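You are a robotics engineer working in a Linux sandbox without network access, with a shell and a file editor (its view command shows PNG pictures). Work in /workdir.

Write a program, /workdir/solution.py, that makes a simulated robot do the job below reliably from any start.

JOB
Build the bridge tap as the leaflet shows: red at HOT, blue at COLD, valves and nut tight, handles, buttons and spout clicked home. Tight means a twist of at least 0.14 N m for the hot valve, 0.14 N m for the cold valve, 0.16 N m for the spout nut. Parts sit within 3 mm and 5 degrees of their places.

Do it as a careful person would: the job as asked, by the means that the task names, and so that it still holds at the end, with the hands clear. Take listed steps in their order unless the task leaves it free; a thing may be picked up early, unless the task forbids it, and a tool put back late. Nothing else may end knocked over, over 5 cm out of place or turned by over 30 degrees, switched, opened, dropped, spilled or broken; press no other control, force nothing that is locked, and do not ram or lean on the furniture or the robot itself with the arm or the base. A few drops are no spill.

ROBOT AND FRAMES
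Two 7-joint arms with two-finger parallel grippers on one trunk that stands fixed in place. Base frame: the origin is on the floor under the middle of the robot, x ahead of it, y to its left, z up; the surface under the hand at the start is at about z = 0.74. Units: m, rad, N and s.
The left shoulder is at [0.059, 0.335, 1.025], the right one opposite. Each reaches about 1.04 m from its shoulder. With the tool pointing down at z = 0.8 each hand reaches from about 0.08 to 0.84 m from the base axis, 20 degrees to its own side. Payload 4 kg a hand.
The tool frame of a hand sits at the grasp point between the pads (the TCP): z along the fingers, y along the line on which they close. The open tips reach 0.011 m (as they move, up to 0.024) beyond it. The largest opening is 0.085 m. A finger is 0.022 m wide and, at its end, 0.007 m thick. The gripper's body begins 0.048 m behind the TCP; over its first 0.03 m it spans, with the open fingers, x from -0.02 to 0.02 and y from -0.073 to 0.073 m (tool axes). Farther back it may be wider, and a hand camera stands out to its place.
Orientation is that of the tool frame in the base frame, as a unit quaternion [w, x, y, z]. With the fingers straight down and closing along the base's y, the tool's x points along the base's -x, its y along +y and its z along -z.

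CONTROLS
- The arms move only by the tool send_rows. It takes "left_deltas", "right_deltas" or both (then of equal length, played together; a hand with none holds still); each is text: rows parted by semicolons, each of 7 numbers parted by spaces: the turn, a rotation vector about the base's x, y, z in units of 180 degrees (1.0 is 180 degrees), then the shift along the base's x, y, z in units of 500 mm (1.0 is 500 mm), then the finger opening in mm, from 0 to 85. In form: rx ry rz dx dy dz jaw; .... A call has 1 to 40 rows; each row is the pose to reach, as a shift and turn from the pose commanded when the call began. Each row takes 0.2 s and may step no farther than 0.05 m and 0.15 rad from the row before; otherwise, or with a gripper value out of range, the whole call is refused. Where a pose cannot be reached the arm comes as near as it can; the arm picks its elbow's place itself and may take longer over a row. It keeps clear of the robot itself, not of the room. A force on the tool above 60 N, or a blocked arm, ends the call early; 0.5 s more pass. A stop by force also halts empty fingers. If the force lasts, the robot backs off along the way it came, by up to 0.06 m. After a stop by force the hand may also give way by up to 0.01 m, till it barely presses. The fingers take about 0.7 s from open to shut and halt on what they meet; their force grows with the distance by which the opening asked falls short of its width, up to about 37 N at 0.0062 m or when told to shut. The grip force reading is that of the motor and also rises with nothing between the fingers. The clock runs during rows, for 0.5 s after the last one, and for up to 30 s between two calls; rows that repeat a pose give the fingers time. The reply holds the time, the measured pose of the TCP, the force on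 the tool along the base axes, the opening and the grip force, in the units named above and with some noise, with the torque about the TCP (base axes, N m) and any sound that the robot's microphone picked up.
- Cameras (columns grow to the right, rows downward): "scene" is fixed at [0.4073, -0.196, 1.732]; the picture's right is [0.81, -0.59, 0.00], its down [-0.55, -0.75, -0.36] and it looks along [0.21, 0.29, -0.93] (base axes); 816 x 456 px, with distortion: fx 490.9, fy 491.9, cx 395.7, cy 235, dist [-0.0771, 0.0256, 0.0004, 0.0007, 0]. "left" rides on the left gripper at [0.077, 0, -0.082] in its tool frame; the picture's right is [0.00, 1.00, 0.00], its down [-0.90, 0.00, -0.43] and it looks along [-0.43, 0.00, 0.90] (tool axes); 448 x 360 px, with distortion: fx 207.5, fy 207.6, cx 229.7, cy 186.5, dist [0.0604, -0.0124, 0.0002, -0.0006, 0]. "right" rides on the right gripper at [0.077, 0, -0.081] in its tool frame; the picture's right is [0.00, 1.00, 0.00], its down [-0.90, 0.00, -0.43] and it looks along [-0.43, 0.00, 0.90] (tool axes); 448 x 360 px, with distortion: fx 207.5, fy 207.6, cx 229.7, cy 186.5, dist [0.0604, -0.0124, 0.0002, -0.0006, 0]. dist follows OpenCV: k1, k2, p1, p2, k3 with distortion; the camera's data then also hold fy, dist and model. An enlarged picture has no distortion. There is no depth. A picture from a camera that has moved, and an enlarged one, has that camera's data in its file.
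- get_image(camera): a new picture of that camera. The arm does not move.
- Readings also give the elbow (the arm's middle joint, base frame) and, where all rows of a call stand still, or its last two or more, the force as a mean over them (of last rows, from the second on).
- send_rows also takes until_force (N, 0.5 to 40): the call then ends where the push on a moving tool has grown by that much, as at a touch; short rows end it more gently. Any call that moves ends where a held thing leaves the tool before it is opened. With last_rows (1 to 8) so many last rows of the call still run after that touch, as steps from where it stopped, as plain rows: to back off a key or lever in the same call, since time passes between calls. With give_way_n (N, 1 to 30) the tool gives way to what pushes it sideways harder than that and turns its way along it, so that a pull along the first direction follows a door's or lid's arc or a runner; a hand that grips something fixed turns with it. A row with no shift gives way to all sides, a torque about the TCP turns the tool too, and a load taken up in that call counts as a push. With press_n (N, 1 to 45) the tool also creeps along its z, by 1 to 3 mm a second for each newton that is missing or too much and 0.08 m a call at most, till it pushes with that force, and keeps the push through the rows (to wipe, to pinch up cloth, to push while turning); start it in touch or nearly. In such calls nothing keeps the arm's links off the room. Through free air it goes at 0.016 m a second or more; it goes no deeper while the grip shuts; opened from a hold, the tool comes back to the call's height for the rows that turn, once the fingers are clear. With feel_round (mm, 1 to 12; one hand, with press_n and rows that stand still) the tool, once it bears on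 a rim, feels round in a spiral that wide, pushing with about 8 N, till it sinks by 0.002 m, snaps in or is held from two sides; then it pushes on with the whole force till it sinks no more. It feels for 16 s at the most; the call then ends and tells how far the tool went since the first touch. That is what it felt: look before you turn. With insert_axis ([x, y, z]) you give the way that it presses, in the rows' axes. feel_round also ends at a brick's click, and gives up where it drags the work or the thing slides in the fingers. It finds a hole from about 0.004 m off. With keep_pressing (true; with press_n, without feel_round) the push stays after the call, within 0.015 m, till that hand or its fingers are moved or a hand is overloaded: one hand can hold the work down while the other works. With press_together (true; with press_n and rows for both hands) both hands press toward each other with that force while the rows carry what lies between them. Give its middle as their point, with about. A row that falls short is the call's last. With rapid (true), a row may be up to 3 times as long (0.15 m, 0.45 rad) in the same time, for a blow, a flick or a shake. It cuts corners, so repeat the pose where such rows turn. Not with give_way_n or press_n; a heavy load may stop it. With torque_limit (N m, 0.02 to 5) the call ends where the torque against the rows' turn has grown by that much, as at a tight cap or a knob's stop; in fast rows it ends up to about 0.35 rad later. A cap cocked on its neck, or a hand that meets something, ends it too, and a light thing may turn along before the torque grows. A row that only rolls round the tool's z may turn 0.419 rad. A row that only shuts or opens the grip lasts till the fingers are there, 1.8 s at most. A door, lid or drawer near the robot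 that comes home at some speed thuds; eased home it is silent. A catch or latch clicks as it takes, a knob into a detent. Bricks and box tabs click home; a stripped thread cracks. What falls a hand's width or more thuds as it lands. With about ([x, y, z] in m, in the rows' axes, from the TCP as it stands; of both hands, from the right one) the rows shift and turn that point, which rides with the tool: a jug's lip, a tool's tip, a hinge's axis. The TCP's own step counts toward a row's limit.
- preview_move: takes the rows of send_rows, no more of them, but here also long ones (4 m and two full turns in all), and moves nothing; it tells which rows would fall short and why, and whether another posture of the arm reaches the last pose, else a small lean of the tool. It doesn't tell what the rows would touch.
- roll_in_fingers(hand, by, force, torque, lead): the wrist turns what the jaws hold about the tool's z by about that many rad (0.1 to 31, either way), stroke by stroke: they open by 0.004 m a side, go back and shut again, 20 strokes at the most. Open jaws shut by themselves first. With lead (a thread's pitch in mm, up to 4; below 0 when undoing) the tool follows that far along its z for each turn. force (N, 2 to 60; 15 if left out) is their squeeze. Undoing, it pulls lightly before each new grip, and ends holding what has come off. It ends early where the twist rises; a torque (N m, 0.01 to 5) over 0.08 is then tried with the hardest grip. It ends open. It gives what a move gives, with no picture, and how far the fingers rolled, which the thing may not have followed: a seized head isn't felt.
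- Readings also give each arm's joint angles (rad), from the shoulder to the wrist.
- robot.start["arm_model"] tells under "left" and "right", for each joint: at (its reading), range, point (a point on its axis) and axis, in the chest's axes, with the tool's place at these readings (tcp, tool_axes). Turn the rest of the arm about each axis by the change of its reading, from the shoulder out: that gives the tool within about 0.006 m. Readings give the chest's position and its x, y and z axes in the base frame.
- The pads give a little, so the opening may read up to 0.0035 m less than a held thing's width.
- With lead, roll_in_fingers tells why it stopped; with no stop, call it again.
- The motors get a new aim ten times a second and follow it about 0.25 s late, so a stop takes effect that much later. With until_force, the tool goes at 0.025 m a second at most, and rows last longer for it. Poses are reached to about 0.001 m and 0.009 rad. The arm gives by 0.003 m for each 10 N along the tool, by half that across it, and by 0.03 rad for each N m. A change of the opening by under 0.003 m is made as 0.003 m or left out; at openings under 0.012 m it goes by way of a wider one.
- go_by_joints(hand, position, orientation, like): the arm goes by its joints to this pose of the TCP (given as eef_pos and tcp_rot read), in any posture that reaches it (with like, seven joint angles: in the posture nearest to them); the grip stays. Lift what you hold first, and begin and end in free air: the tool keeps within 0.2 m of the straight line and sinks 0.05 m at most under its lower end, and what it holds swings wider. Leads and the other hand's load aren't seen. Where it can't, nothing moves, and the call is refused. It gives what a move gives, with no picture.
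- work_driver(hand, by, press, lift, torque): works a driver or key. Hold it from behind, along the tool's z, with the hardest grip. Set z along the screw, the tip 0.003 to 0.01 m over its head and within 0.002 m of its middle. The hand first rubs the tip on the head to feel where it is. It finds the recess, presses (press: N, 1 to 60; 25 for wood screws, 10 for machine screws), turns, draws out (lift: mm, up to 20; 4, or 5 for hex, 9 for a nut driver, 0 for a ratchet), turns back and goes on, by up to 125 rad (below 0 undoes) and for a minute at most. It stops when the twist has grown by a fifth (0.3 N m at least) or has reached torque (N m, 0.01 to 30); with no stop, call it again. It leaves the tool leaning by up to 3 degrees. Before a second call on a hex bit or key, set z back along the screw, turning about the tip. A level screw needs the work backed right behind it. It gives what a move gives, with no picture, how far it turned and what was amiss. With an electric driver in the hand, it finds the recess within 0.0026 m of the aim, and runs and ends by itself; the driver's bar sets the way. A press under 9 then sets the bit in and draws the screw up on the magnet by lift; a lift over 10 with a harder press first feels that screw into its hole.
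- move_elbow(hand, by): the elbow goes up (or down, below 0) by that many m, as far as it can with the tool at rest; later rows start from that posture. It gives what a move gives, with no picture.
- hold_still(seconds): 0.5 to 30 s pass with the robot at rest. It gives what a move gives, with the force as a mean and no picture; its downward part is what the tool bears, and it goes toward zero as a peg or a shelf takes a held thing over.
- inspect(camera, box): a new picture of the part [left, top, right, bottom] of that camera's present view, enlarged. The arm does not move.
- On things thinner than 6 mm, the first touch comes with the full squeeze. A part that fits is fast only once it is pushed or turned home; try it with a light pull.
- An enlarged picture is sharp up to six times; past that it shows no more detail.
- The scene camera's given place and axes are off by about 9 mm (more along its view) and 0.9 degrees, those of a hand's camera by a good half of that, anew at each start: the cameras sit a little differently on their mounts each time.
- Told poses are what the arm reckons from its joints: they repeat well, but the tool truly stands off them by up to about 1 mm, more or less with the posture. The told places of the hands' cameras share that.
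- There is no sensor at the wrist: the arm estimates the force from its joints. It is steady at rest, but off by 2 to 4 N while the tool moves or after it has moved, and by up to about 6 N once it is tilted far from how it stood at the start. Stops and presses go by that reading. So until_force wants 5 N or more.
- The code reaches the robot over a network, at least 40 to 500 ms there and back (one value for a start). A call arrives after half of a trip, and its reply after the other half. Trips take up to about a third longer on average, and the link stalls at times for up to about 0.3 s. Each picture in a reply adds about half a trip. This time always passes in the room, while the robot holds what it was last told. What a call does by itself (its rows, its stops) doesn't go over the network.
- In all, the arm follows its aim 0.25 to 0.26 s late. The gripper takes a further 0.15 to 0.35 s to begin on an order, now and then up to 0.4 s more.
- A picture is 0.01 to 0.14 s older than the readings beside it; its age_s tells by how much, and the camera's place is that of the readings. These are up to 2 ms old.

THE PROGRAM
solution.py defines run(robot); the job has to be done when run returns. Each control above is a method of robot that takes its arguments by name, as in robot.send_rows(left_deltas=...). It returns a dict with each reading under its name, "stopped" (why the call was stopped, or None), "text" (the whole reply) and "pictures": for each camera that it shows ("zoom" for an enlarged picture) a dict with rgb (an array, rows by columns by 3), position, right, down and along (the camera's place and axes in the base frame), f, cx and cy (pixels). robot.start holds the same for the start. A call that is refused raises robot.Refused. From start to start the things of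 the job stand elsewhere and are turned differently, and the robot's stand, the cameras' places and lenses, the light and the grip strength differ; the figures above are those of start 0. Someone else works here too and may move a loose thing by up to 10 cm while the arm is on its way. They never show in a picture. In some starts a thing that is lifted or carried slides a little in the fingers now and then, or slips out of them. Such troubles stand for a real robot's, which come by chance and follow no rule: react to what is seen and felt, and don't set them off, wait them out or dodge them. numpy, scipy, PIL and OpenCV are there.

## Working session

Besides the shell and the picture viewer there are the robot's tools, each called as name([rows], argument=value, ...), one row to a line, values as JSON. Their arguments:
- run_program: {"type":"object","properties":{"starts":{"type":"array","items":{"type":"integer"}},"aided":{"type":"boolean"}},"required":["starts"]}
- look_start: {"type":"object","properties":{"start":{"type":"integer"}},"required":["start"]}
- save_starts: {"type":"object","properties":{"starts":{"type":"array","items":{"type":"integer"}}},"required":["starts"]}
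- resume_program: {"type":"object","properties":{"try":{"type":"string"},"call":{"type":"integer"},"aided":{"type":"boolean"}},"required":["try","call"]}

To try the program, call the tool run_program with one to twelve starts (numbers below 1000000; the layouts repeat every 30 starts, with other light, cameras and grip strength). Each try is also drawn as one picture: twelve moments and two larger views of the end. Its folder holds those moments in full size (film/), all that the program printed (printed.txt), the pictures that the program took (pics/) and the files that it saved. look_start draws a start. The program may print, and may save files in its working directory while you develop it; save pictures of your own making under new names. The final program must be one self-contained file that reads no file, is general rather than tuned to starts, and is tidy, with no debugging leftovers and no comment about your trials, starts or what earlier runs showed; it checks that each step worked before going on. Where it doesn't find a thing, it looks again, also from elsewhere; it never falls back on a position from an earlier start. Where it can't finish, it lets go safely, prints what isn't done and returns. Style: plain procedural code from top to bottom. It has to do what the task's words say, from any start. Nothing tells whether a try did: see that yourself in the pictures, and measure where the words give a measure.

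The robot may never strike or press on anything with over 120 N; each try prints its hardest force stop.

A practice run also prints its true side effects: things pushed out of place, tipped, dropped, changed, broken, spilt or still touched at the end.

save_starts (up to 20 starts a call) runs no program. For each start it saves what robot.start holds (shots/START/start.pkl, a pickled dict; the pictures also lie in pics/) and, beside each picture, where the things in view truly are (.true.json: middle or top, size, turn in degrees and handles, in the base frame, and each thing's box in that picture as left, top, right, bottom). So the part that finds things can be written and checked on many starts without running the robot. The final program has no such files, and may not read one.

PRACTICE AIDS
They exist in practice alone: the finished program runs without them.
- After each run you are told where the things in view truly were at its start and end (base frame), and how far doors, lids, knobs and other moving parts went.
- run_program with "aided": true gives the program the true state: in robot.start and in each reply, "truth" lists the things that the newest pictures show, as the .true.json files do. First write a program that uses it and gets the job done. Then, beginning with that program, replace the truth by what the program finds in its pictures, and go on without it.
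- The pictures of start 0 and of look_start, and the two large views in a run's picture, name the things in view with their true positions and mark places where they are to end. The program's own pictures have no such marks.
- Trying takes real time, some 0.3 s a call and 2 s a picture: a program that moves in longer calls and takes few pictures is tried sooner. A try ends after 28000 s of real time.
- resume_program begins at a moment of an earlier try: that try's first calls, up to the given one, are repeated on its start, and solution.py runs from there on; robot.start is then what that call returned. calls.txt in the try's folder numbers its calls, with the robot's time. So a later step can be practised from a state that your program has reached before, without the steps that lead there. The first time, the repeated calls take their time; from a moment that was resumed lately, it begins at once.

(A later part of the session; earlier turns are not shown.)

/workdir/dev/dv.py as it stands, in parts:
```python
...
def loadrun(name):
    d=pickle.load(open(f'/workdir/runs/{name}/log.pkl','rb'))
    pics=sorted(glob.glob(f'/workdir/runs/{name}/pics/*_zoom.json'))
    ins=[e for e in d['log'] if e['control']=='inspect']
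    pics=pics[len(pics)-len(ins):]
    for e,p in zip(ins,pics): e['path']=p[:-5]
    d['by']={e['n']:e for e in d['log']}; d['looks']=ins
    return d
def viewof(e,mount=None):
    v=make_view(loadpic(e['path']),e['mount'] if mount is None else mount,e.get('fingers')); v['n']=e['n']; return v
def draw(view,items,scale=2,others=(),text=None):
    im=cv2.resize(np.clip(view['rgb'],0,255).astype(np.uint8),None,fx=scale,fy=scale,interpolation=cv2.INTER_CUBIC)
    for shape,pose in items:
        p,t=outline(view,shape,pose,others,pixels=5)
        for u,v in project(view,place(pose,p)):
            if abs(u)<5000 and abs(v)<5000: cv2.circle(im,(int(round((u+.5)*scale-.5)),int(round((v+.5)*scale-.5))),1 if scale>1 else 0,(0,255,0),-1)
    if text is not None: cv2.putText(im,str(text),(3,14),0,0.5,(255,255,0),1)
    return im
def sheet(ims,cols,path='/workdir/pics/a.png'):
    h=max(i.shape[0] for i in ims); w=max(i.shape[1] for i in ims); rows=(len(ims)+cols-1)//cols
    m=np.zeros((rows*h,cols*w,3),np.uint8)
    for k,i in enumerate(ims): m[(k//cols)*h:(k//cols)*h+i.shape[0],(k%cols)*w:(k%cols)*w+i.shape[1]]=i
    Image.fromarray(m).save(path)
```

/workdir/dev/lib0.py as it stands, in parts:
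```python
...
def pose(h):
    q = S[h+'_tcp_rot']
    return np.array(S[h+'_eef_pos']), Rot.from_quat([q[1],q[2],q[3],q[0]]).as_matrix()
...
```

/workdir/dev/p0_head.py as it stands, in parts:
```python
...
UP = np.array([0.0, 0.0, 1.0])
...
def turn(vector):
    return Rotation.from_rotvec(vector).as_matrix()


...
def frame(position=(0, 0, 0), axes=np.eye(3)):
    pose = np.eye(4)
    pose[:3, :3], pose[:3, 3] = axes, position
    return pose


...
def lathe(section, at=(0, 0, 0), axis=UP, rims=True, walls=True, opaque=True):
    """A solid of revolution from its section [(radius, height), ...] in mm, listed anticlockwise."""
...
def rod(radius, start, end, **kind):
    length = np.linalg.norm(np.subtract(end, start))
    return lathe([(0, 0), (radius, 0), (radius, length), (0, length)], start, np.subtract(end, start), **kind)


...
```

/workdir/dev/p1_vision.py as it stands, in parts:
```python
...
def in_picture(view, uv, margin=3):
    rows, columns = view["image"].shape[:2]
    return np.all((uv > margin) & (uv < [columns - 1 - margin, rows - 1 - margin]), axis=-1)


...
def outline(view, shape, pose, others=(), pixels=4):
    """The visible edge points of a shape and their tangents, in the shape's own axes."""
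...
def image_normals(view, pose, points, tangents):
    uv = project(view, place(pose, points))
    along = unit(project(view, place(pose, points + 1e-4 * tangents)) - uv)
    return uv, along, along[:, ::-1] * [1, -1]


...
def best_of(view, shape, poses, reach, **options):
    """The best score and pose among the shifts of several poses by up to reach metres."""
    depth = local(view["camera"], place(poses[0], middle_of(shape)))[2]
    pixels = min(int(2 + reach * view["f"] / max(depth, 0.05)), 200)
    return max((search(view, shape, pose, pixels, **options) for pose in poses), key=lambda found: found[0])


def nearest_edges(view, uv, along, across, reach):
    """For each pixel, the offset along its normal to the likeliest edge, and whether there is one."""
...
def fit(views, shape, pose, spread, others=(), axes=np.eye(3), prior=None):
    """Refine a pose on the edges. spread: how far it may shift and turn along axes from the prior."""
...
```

View /workdir/pics/b.png

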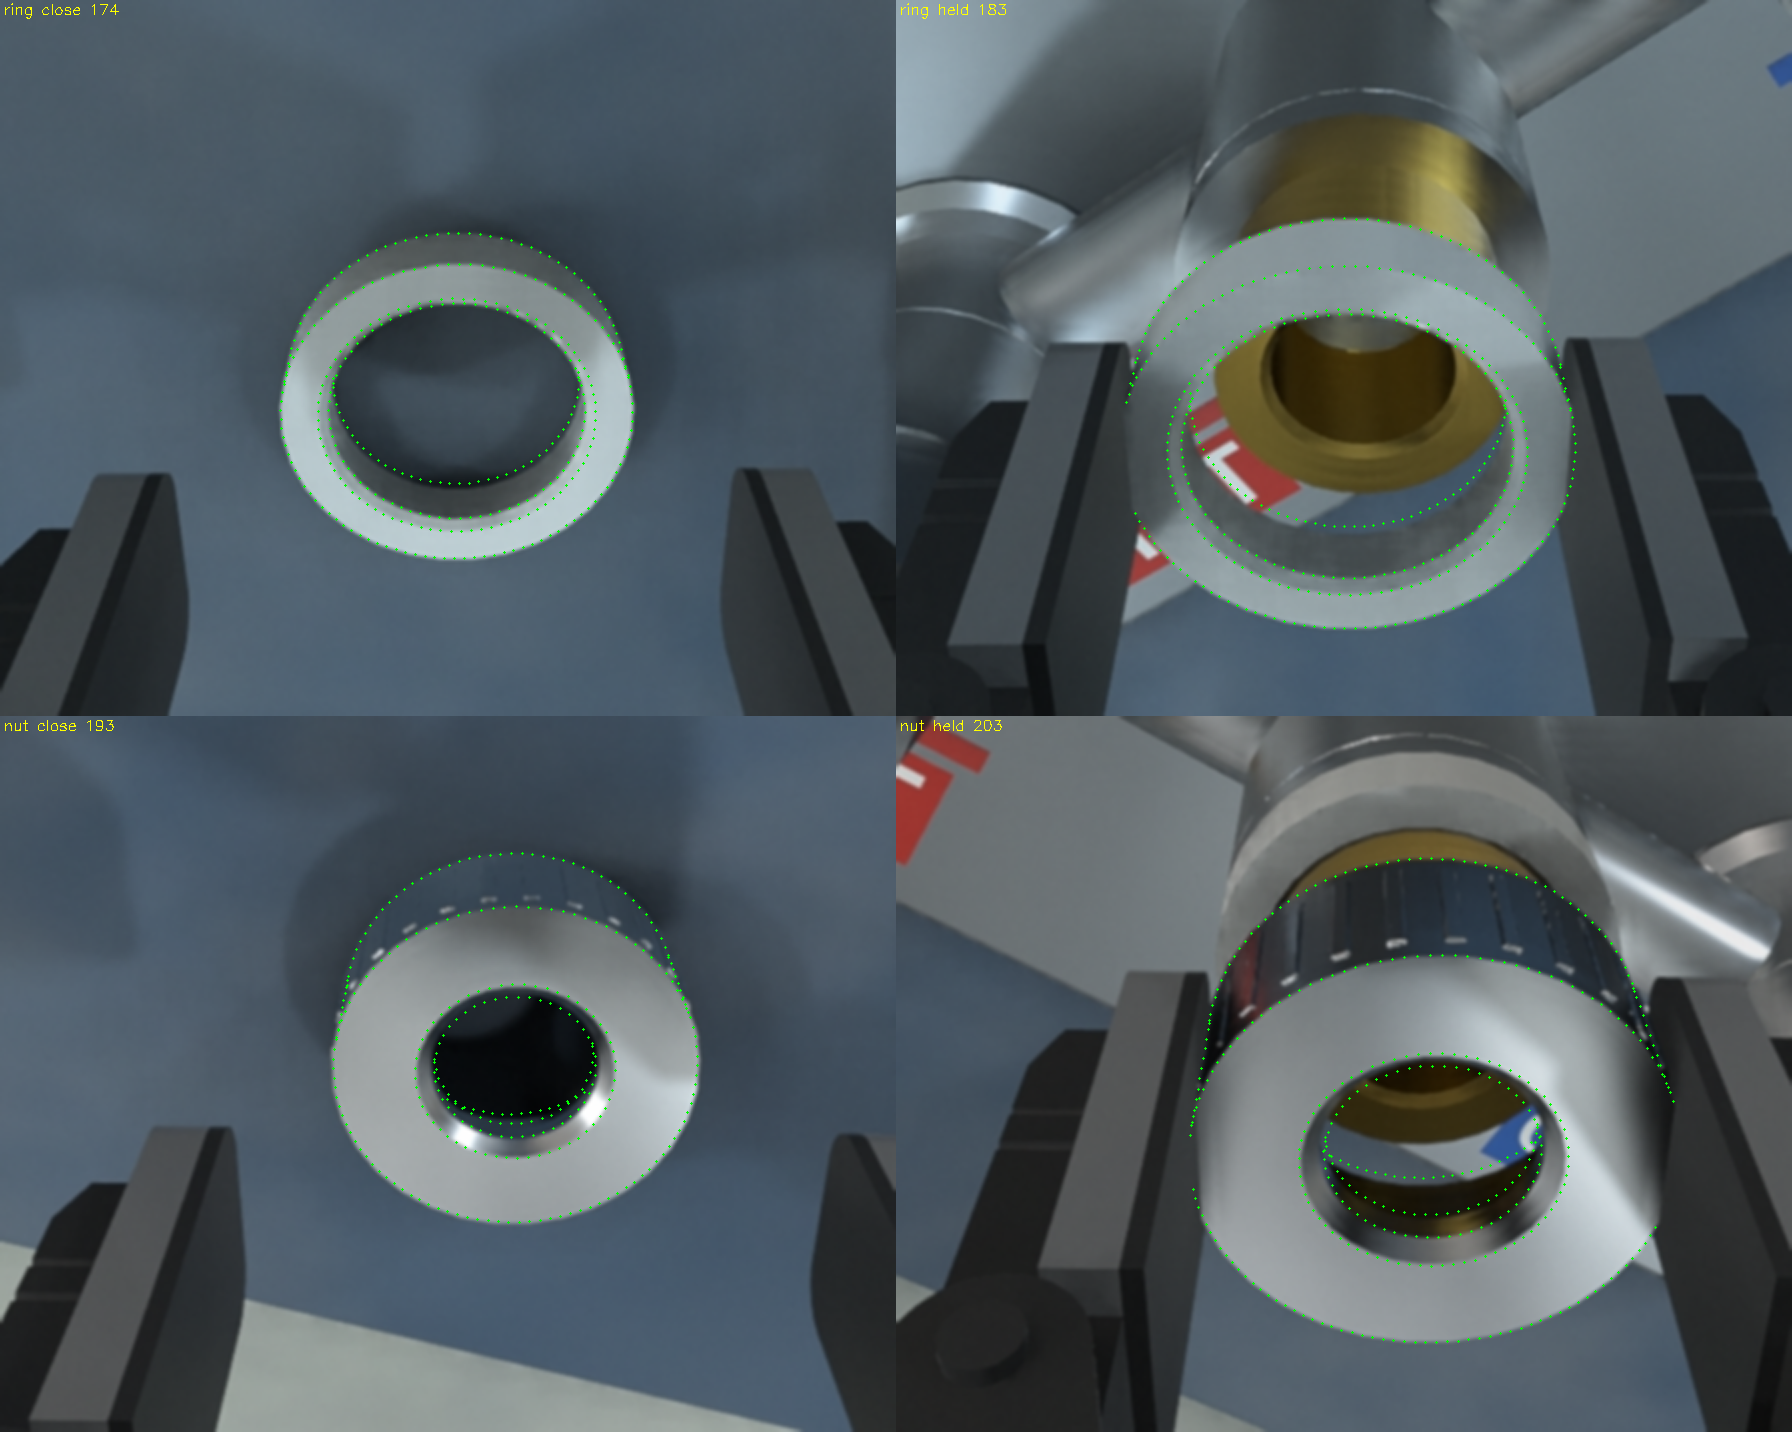

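View /workdir/pics/a.png

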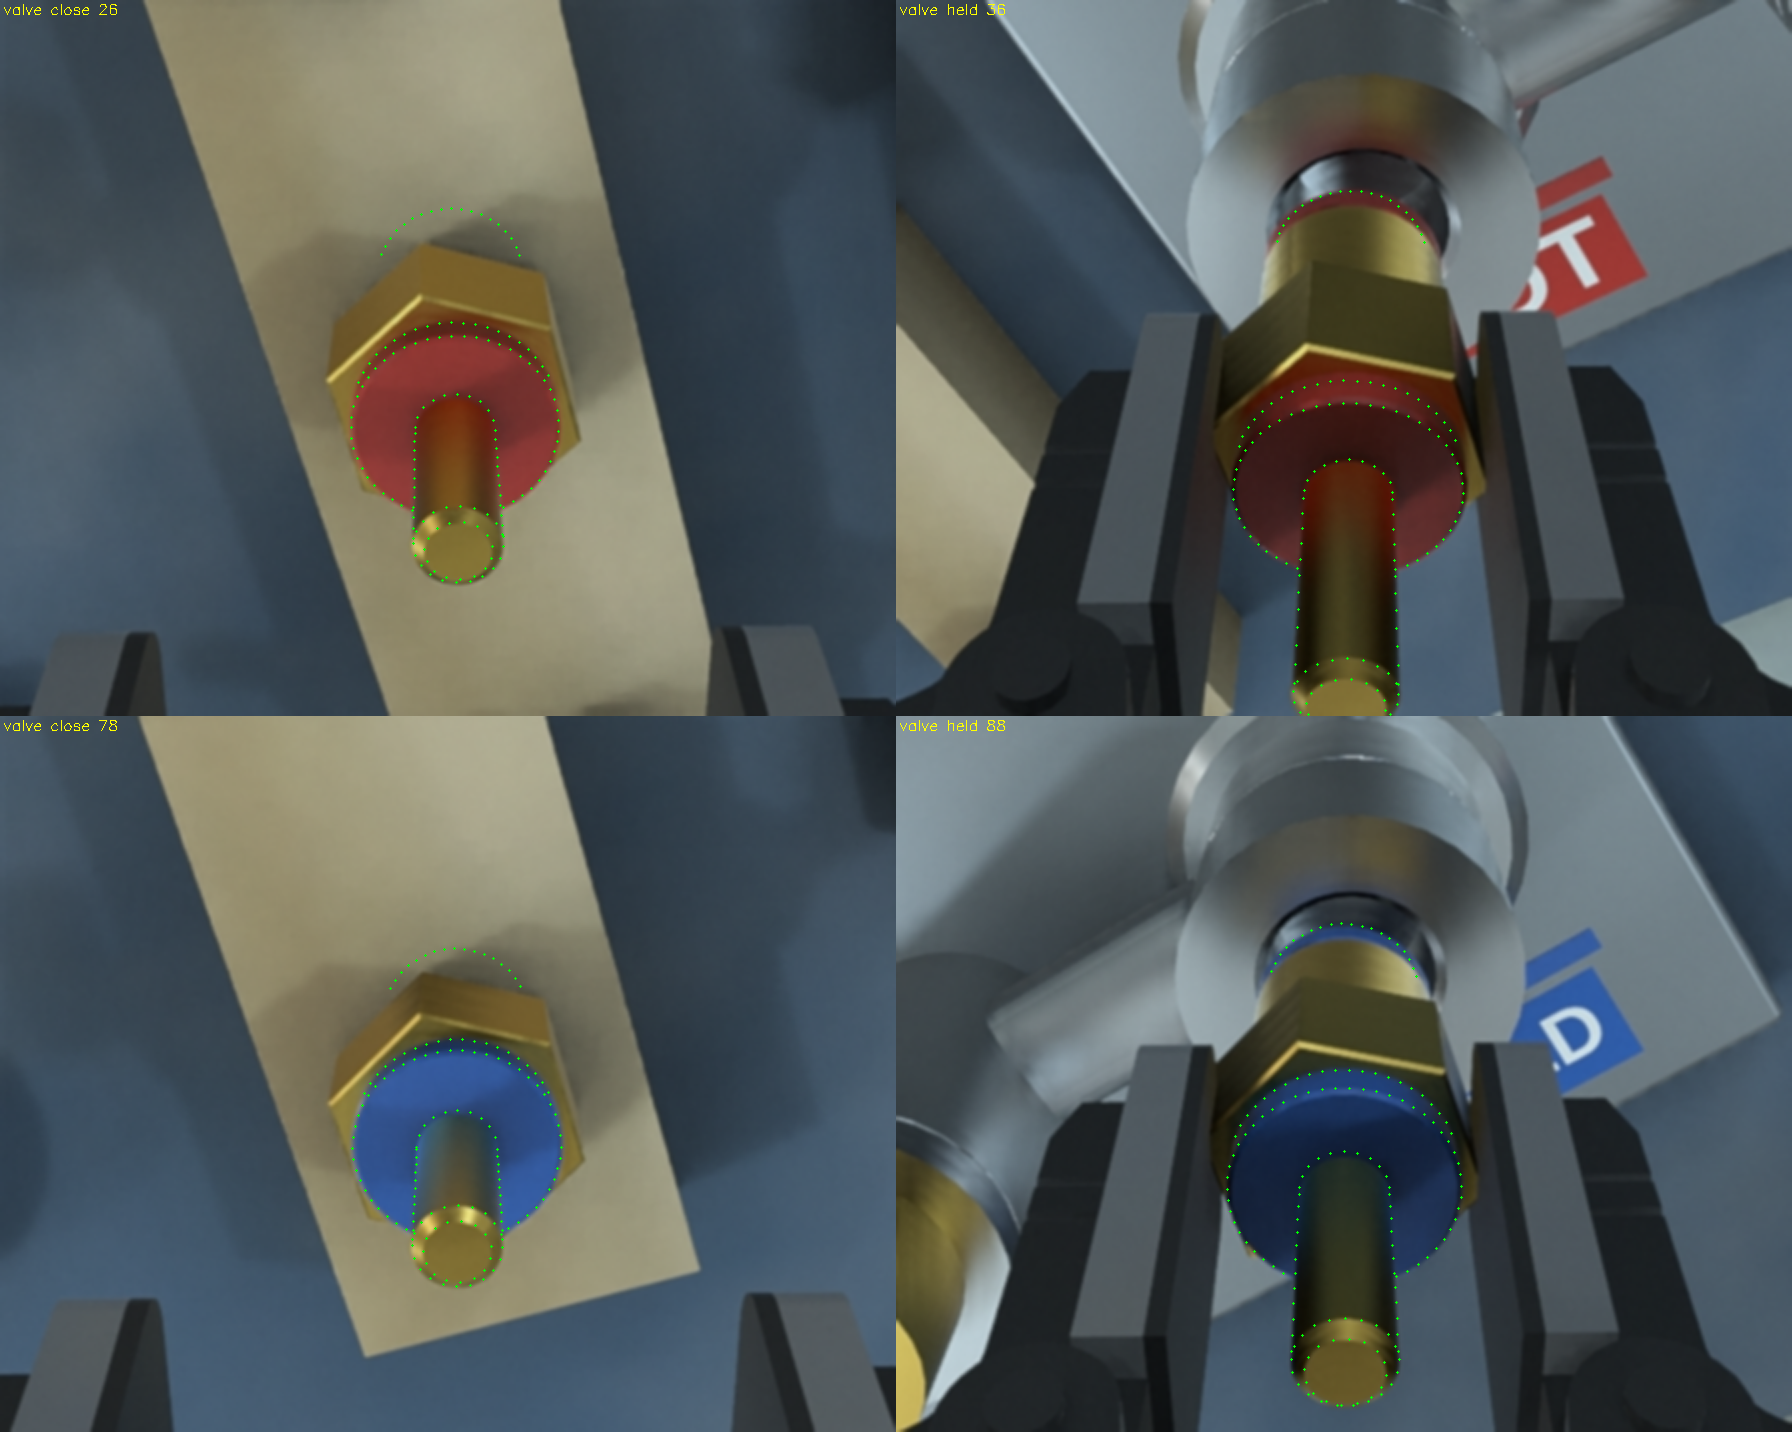

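```bash
cd /workdir; cat > dev/refine.py <<'E'
exec(open('/workdir/dev/dv.py').read())
def handle(p):
    sp=[(0,0),(p['r0'],0),(p['r1'],p['l1']),(p['r2'],18),(0,18)]
    return [lathe([(p['ri'],p['hb']),(12,p['hb']),(12,26),(p['rc'],26),(p['ri'],p['hc'])]),lathe([(4.3,0),(p['rh'],0),(p['rh'],p['hb']),(4.3,p['hb'])])]+[lathe(sp,(p['L']*x,p['L']*y,p['z']),(-x,-y,0)) for x,y in ((1,0),(0,1),(-1,0),(0,-1))]
def nut(p): return [lathe([(p['rb'],0),(p['ro'],0),(p['ro'],16),(p['rc'],16),(p['ri'],p['hc']),(p['ri'],p['hl']),(p['rb'],p['hl'])])]
def ring(p): return [lathe([(p['rc'],0),(21,0),(21,8),(p['rc'],8),(p['ri'],8-p['c']),(p['ri'],p['c'])])]
def shroud(p): return [lathe([(0,0),(20.5,0),(20.5,p['h']),(p['rt'],24),(p['ri'],24),(p['ri'],p['hl']),(0,p['hl'])])]
def button(p): return [lathe([(0,0),(p['rp'],0),(p['rp'],p['hp']),(11,p['hp']),(11,p['h']),(p['rt'],16),(0,16)])]
def valve(p): return [lathe([(0,p['h1']),(p['rd'],p['h1']),(p['rd'],p['h2']),(0,p['h2'])]),lathe([(0,p['h2']),(4,p['h2']),(4,p['h3']),(p['rt'],60),(0,60)]),lathe([(0,0),(p['rf'],0),(p['rf'],20),(0,20)]),rod(13,(0,0,20),(0,0,p['h1']),rims=False,walls=False)]
P=dict(handle=dict(r0=3.3,r1=5.2,l1=4,r2=4,ri=5.1,hb=18,rc=6.5,hc=25,rh=11.5,L=29,z=11.7),
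 nut=dict(rb=16,ro=20.3,rc=11.2,ri=9.1,hc=14.8,hl=12),ring=dict(rc=16.6,ri=15.4,c=1),shroud=dict(h=18.5,rt=15,ri=4.7,hl=22),
 button=dict(rp=4.8,hp=6,h=14,rt=9),valve=dict(h1=35,h2=38,rd=10.4,h3=59,rt=3,rf=8.7))
def smooth(v,shape,pose,others):
    pts,t=outline(v,shape,pose,others,pixels=2); uv,al,ac=image_normals(v,pose,pts,t); s=in_picture(v,uv)
    off,f=nearest_edges(v,uv[s],al[s],ac[s],3)
    return (f*(np.exp(-.5*(off/.8)**2)+np.exp(-.5*(off/2)**2))/2).mean()
def refine(make,p,data,rounds=(.5,.3,.15)):
    for step in rounds:
        shape=make(p)
        for it in data:
            it[1],it[4],_=fit([it[0]],shape,it[1],it[2],it[3])
        print(step,{k:round(v,2) for k,v in p.items()},np.round([it[4] for it in data],2),flush=True)
        for k in p:
            def sc(x):
                s=make({**p,k:x}); return np.mean([smooth(it[0],s,it[1],it[3]) for it in data])
            xs=p[k]+step*np.array([0,-1,1,-2,2]); ss=np.array([sc(x) for x in xs]); ss[0]+=.0005
            p[k]=xs[ss.argmax()]
    print({k:round(v,2) for k,v in p.items()})
if __name__=='__main__':
  runs=[loadrun(n) for n in ('013_start3','013_start4')]
  for kind in sys.argv[1:]:
    make=globals()[kind]; p=P[kind]; data=[]
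    for d in runs:
        for e in d['looks']:
            if e.get('kind')==kind and e['what'] in ('close','held'):
                v=viewof(e); pose=e['found']; others=d['state']['holders'] if e['what']=='close' else []
                if kind=='handle': pose=best_of(v,make(p),[pose@frame(axes=turn(a*UP)) for a in np.arange(-.15,.151,.025)],.002,level=False)[1]
                data.append([v,pose,[.002]*3+[.005 if e['what']=='close' else .05]*2+[.1],others,0])
    print(kind); refine(make,p,data,(.5,.4,.3,.15,.1))
    sheet([draw(it[0],[(make(p),it[1])],2,others=it[3]) for it in data[:4]],2,'/workdir/pics/r_%s.png'%kind)
E
(python3 dev/refine.py handle ring button > /tmp/r1.txt &) ; python3 dev/refine.py nut shroud valve; sleep 20; cat /tmp/r1.txt
```

```text
nut
0.5 {'rb': 16, 'ro': 20.3, 'rc': 11.2, 'ri': 9.1, 'hc': 14.8, 'hl': 12} [0.05 0.66 0.59 0.63 0.57]
0.4 {'rb': np.float64(16.0), 'ro': np.float64(20.3), 'rc': np.float64(10.7), 'ri': np.float64(9.6), 'hc': np.float64(14.3), 'hl': np.float64(12.0)} [0.06 0.78 0.78 0.75 0.77]
0.3 {'rb': np.float64(16.0), 'ro': np.float64(20.3), 'rc': np.float64(10.7), 'ri': np.float64(9.6), 'hc': np.float64(14.3), 'hl': np.float64(12.0)} [0.05 0.78 0.78 0.76 0.77]
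0.15 {'rb': np.float64(16.0), 'ro': np.float64(20.3), 'rc': np.float64(11.0), 'ri': np.float64(9.6), 'hc': np.float64(14.3), 'hl': np.float64(12.0)} [0.06 0.84 0.86 0.81 0.81]
0.1 {'rb': np.float64(16.15), 'ro': np.float64(20.3), 'rc': np.float64(10.85), 'ri': np.float64(9.45), 'hc': np.float64(14.45), 'hl': np.float64(12.15)} [0.05 0.91 0.94 0.88 0.92]
{'rb': np.float64(16.15), 'ro': np.float64(20.3), 'rc': np.float64(10.85), 'ri': np.float64(9.35), 'hc': np.float64(14.45), 'hl': np.float64(12.25)}
shroud
0.5 {'h': 18.5, 'rt': 15, 'ri': 4.7, 'hl': 22} [0.78 0.75 0.79 0.72 0.82 0.72 0.88 0.76]
0.4 {'h': np.float64(18.5), 'rt': np.float64(15.0), 'ri': np.float64(4.7), 'hl': np.float64(23.0)} [0.81 0.76 0.81 0.72 0.84 0.75 0.89 0.76]
0.3 {'h': np.float64(18.5), 'rt': np.float64(15.0), 'ri': np.float64(4.7), 'hl': np.float64(23.8)} [0.8  0.79 0.79 0.71 0.85 0.77 0.9  0.82]
0.15 {'h': np.float64(18.8), 'rt': np.float64(15.0), 'ri': np.float64(4.4), 'hl': np.float64(23.8)} [0.9  0.77 0.92 0.82 0.92 0.81 0.96 0.84]
0.1 {'h': np.float64(18.8), 'rt': np.float64(15.0), 'ri': np.float64(4.55), 'hl': np.float64(23.95)} [0.9  0.84 0.89 0.85 0.92 0.91 0.96 0.93]
{'h': np.float64(18.8), 'rt': np.float64(15.0), 'ri': np.float64(4.55), 'hl': np.float64(23.95)}
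valve
0.5 {'h1': 35, 'h2': 38, 'rd': 10.4, 'h3': 59, 'rt': 3, 'rf': 8.7} [0.79 0.77 0.69 0.82 0.83 0.73 0.83 0.86]
0.4 {'h1': np.float64(35.0), 'h2': np.float64(38.0), 'rd': np.float64(10.4), 'h3': np.float64(59.0), 'rt': np.float64(3.0), 'rf': np.float64(8.7)} [0.79 0.76 0.69 0.82 0.83 0.77 0.84 0.88]
0.3 {'h1': np.float64(35.0), 'h2': np.float64(38.0), 'rd': np.float64(10.4), 'h3': np.float64(59.0), 'rt': np.float64(3.0), 'rf': np.float64(8.7)} [0.8  0.76 0.7  0.83 0.83 0.78 0.85 0.86]
0.15 {'h1': np.float64(34.7), 'h2': np.float64(38.0), 'rd': np.float64(10.4), 'h3': np.float64(59.0), 'rt': np.float64(3.0), 'rf': np.float64(8.7)} [0.78 0.81 0.72 0.83 0.83 0.75 0.85 0.88]
0.1 {'h1': np.float64(34.7), 'h2': np.float64(38.0), 'rd': np.float64(10.4), 'h3': np.float64(59.0), 'rt': np.float64(3.0), 'rf': np.float64(8.7)} [0.77 0.82 0.73 0.83 0.83 0.76 0.84 0.88]
{'h1': np.float64(34.7), 'h2': np.float64(38.0), 'rd': np.float64(10.4), 'h3': np.float64(59.0), 'rt': np.float64(3.0), 'rf': np.float64(8.7)}
handle
0.5 {'r0': 3.3, 'r1': 5.2, 'l1': 4, 'r2': 4, 'ri': 5.1, 'hb': 18, 'rc': 6.5, 'hc': 25, 'rh': 11.5, 'L': 29, 'z': 11.7} [0.67 0.53 0.67 0.61 0.59 0.49 0.67 0.46]
0.4 {'r0': np.float64(3.3), 'r1': np.float64(5.7), 'l1': np.float64(4.0), 'r2': np.float64(3.5), 'ri': np.float64(5.6), 'hb': np.float64(18.0), 'rc': np.float64(6.5), 'hc': np.float64(24.5), 'rh': np.float64(12.0), 'L': np.float64(29.0), 'z': np.float64(11.7)} [0.76 0.74 0.76 0.74 0.7  0.67 0.71 0.62]
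0.3 {'r0': np.float64(3.3), 'r1': np.float64(5.7), 'l1': np.float64(4.0), 'r2': np.float64(3.9), 'ri': np.float64(5.6), 'hb': np.float64(18.0), 'rc': np.float64(6.5), 'hc': np.float64(24.5), 'rh': np.float64(12.0), 'L': np.float64(29.0), 'z': np.float64(11.7)} [0.74 0.76 0.78 0.75 0.71 0.69 0.72 0.66]
0.15 {'r0': np.float64(3.3), 'r1': np.float64(5.4), 'l1': np.float64(4.0), 'r2': np.float64(3.9), 'ri': np.float64(5.6), 'hb': np.float64(18.0), 'rc': np.float64(6.5), 'hc': np.float64(24.5), 'rh': np.float64(12.0), 'L': np.float64(29.0), 'z': np.float64(11.7)} [0.79 0.79 0.76 0.77 0.74 0.73 0.74 0.68]
0.1 {'r0': np.float64(3.3), 'r1': np.float64(5.4), 'l1': np.float64(4.0), 'r2': np.float64(3.9), 'ri': np.float64(5.45), 'hb': np.float64(18.15), 'rc': np.float64(6.35), 'hc': np.float64(24.8), 'rh': np.float64(12.0), 'L': np.float64(29.0), 'z': np.float64(11.7)} [0.81 0.82 0.78 0.82 0.8  0.77 0.76 0.78]
{'r0': np.float64(3.4), 'r1': np.float64(5.4), 'l1': np.float64(4.0), 'r2': np.float64(3.9), 'ri': np.float64(5.35), 'hb': np.float64(18.25), 'rc': np.float64(6.35), 'hc': np.float64(24.9), 'rh': np.float64(12.0), 'L': np.float64(29.0), 'z': np.float64(11.7)}
ring
0.5 {'rc': 16.6, 'ri': 15.4, 'c': 1} [0.89 0.78 0.86 0.81]
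0.4 {'rc': np.float64(16.6), 'ri': np.float64(15.4), 'c': np.float64(1.0)} [0.89 0.78 0.86 0.81]
0.3 {'rc': np.float64(16.6), 'ri': np.float64(15.4), 'c': np.float64(1.0)} [0.89 0.78 0.86 0.81]
0.15 {'rc': np.float64(16.3), 'ri': np.float64(15.4), 'c': np.float64(1.0)} [0.85 0.8  0.89 0.81]
0.1 {'rc': np.float64(16.3), 'ri': np.float64(15.4), 'c': np.float64(1.0)} [0.85 0.8  0.89 0.81]
{'rc': np.float64(16.4), 'ri': np.float64(15.3), 'c': np.float64(1.1)}
button
0.5 {'rp': 4.8, 'hp': 6, 'h': 14, 'rt': 9} [0.96 0.85 0.95 0.81 0.99 0.87 0.98 0.86]
0.4 {'rp': np.float64(4.8), 'hp': np.float64(6.0), 'h': np.float64(14.0), 'rt': np.float64(9.0)} [0.97 0.85 0.95 0.82 0.99 0.87 0.98 0.86]
0.3 {'rp': np.float64(4.8), 'hp': np.float64(6.0), 'h': np.float64(14.0), 'rt': np.float64(9.0)} [0.96 0.85 0.95 0.8  0.99 0.87 0.99 0.86]
0.15 {'rp': np.float64(4.8), 'hp': np.float64(6.0), 'h': np.float64(14.0), 'rt': np.float64(9.0)} [0.96 0.85 0.95 0.81 1.   0.88 0.99 0.86]
0.1 {'rp': np.float64(4.8), 'hp': np.float64(6.0), 'h': np.float64(14.0), 'rt': np.float64(9.0)} [0.96 0.85 0.95 0.82 1.   0.87 0.99 0.86]
```

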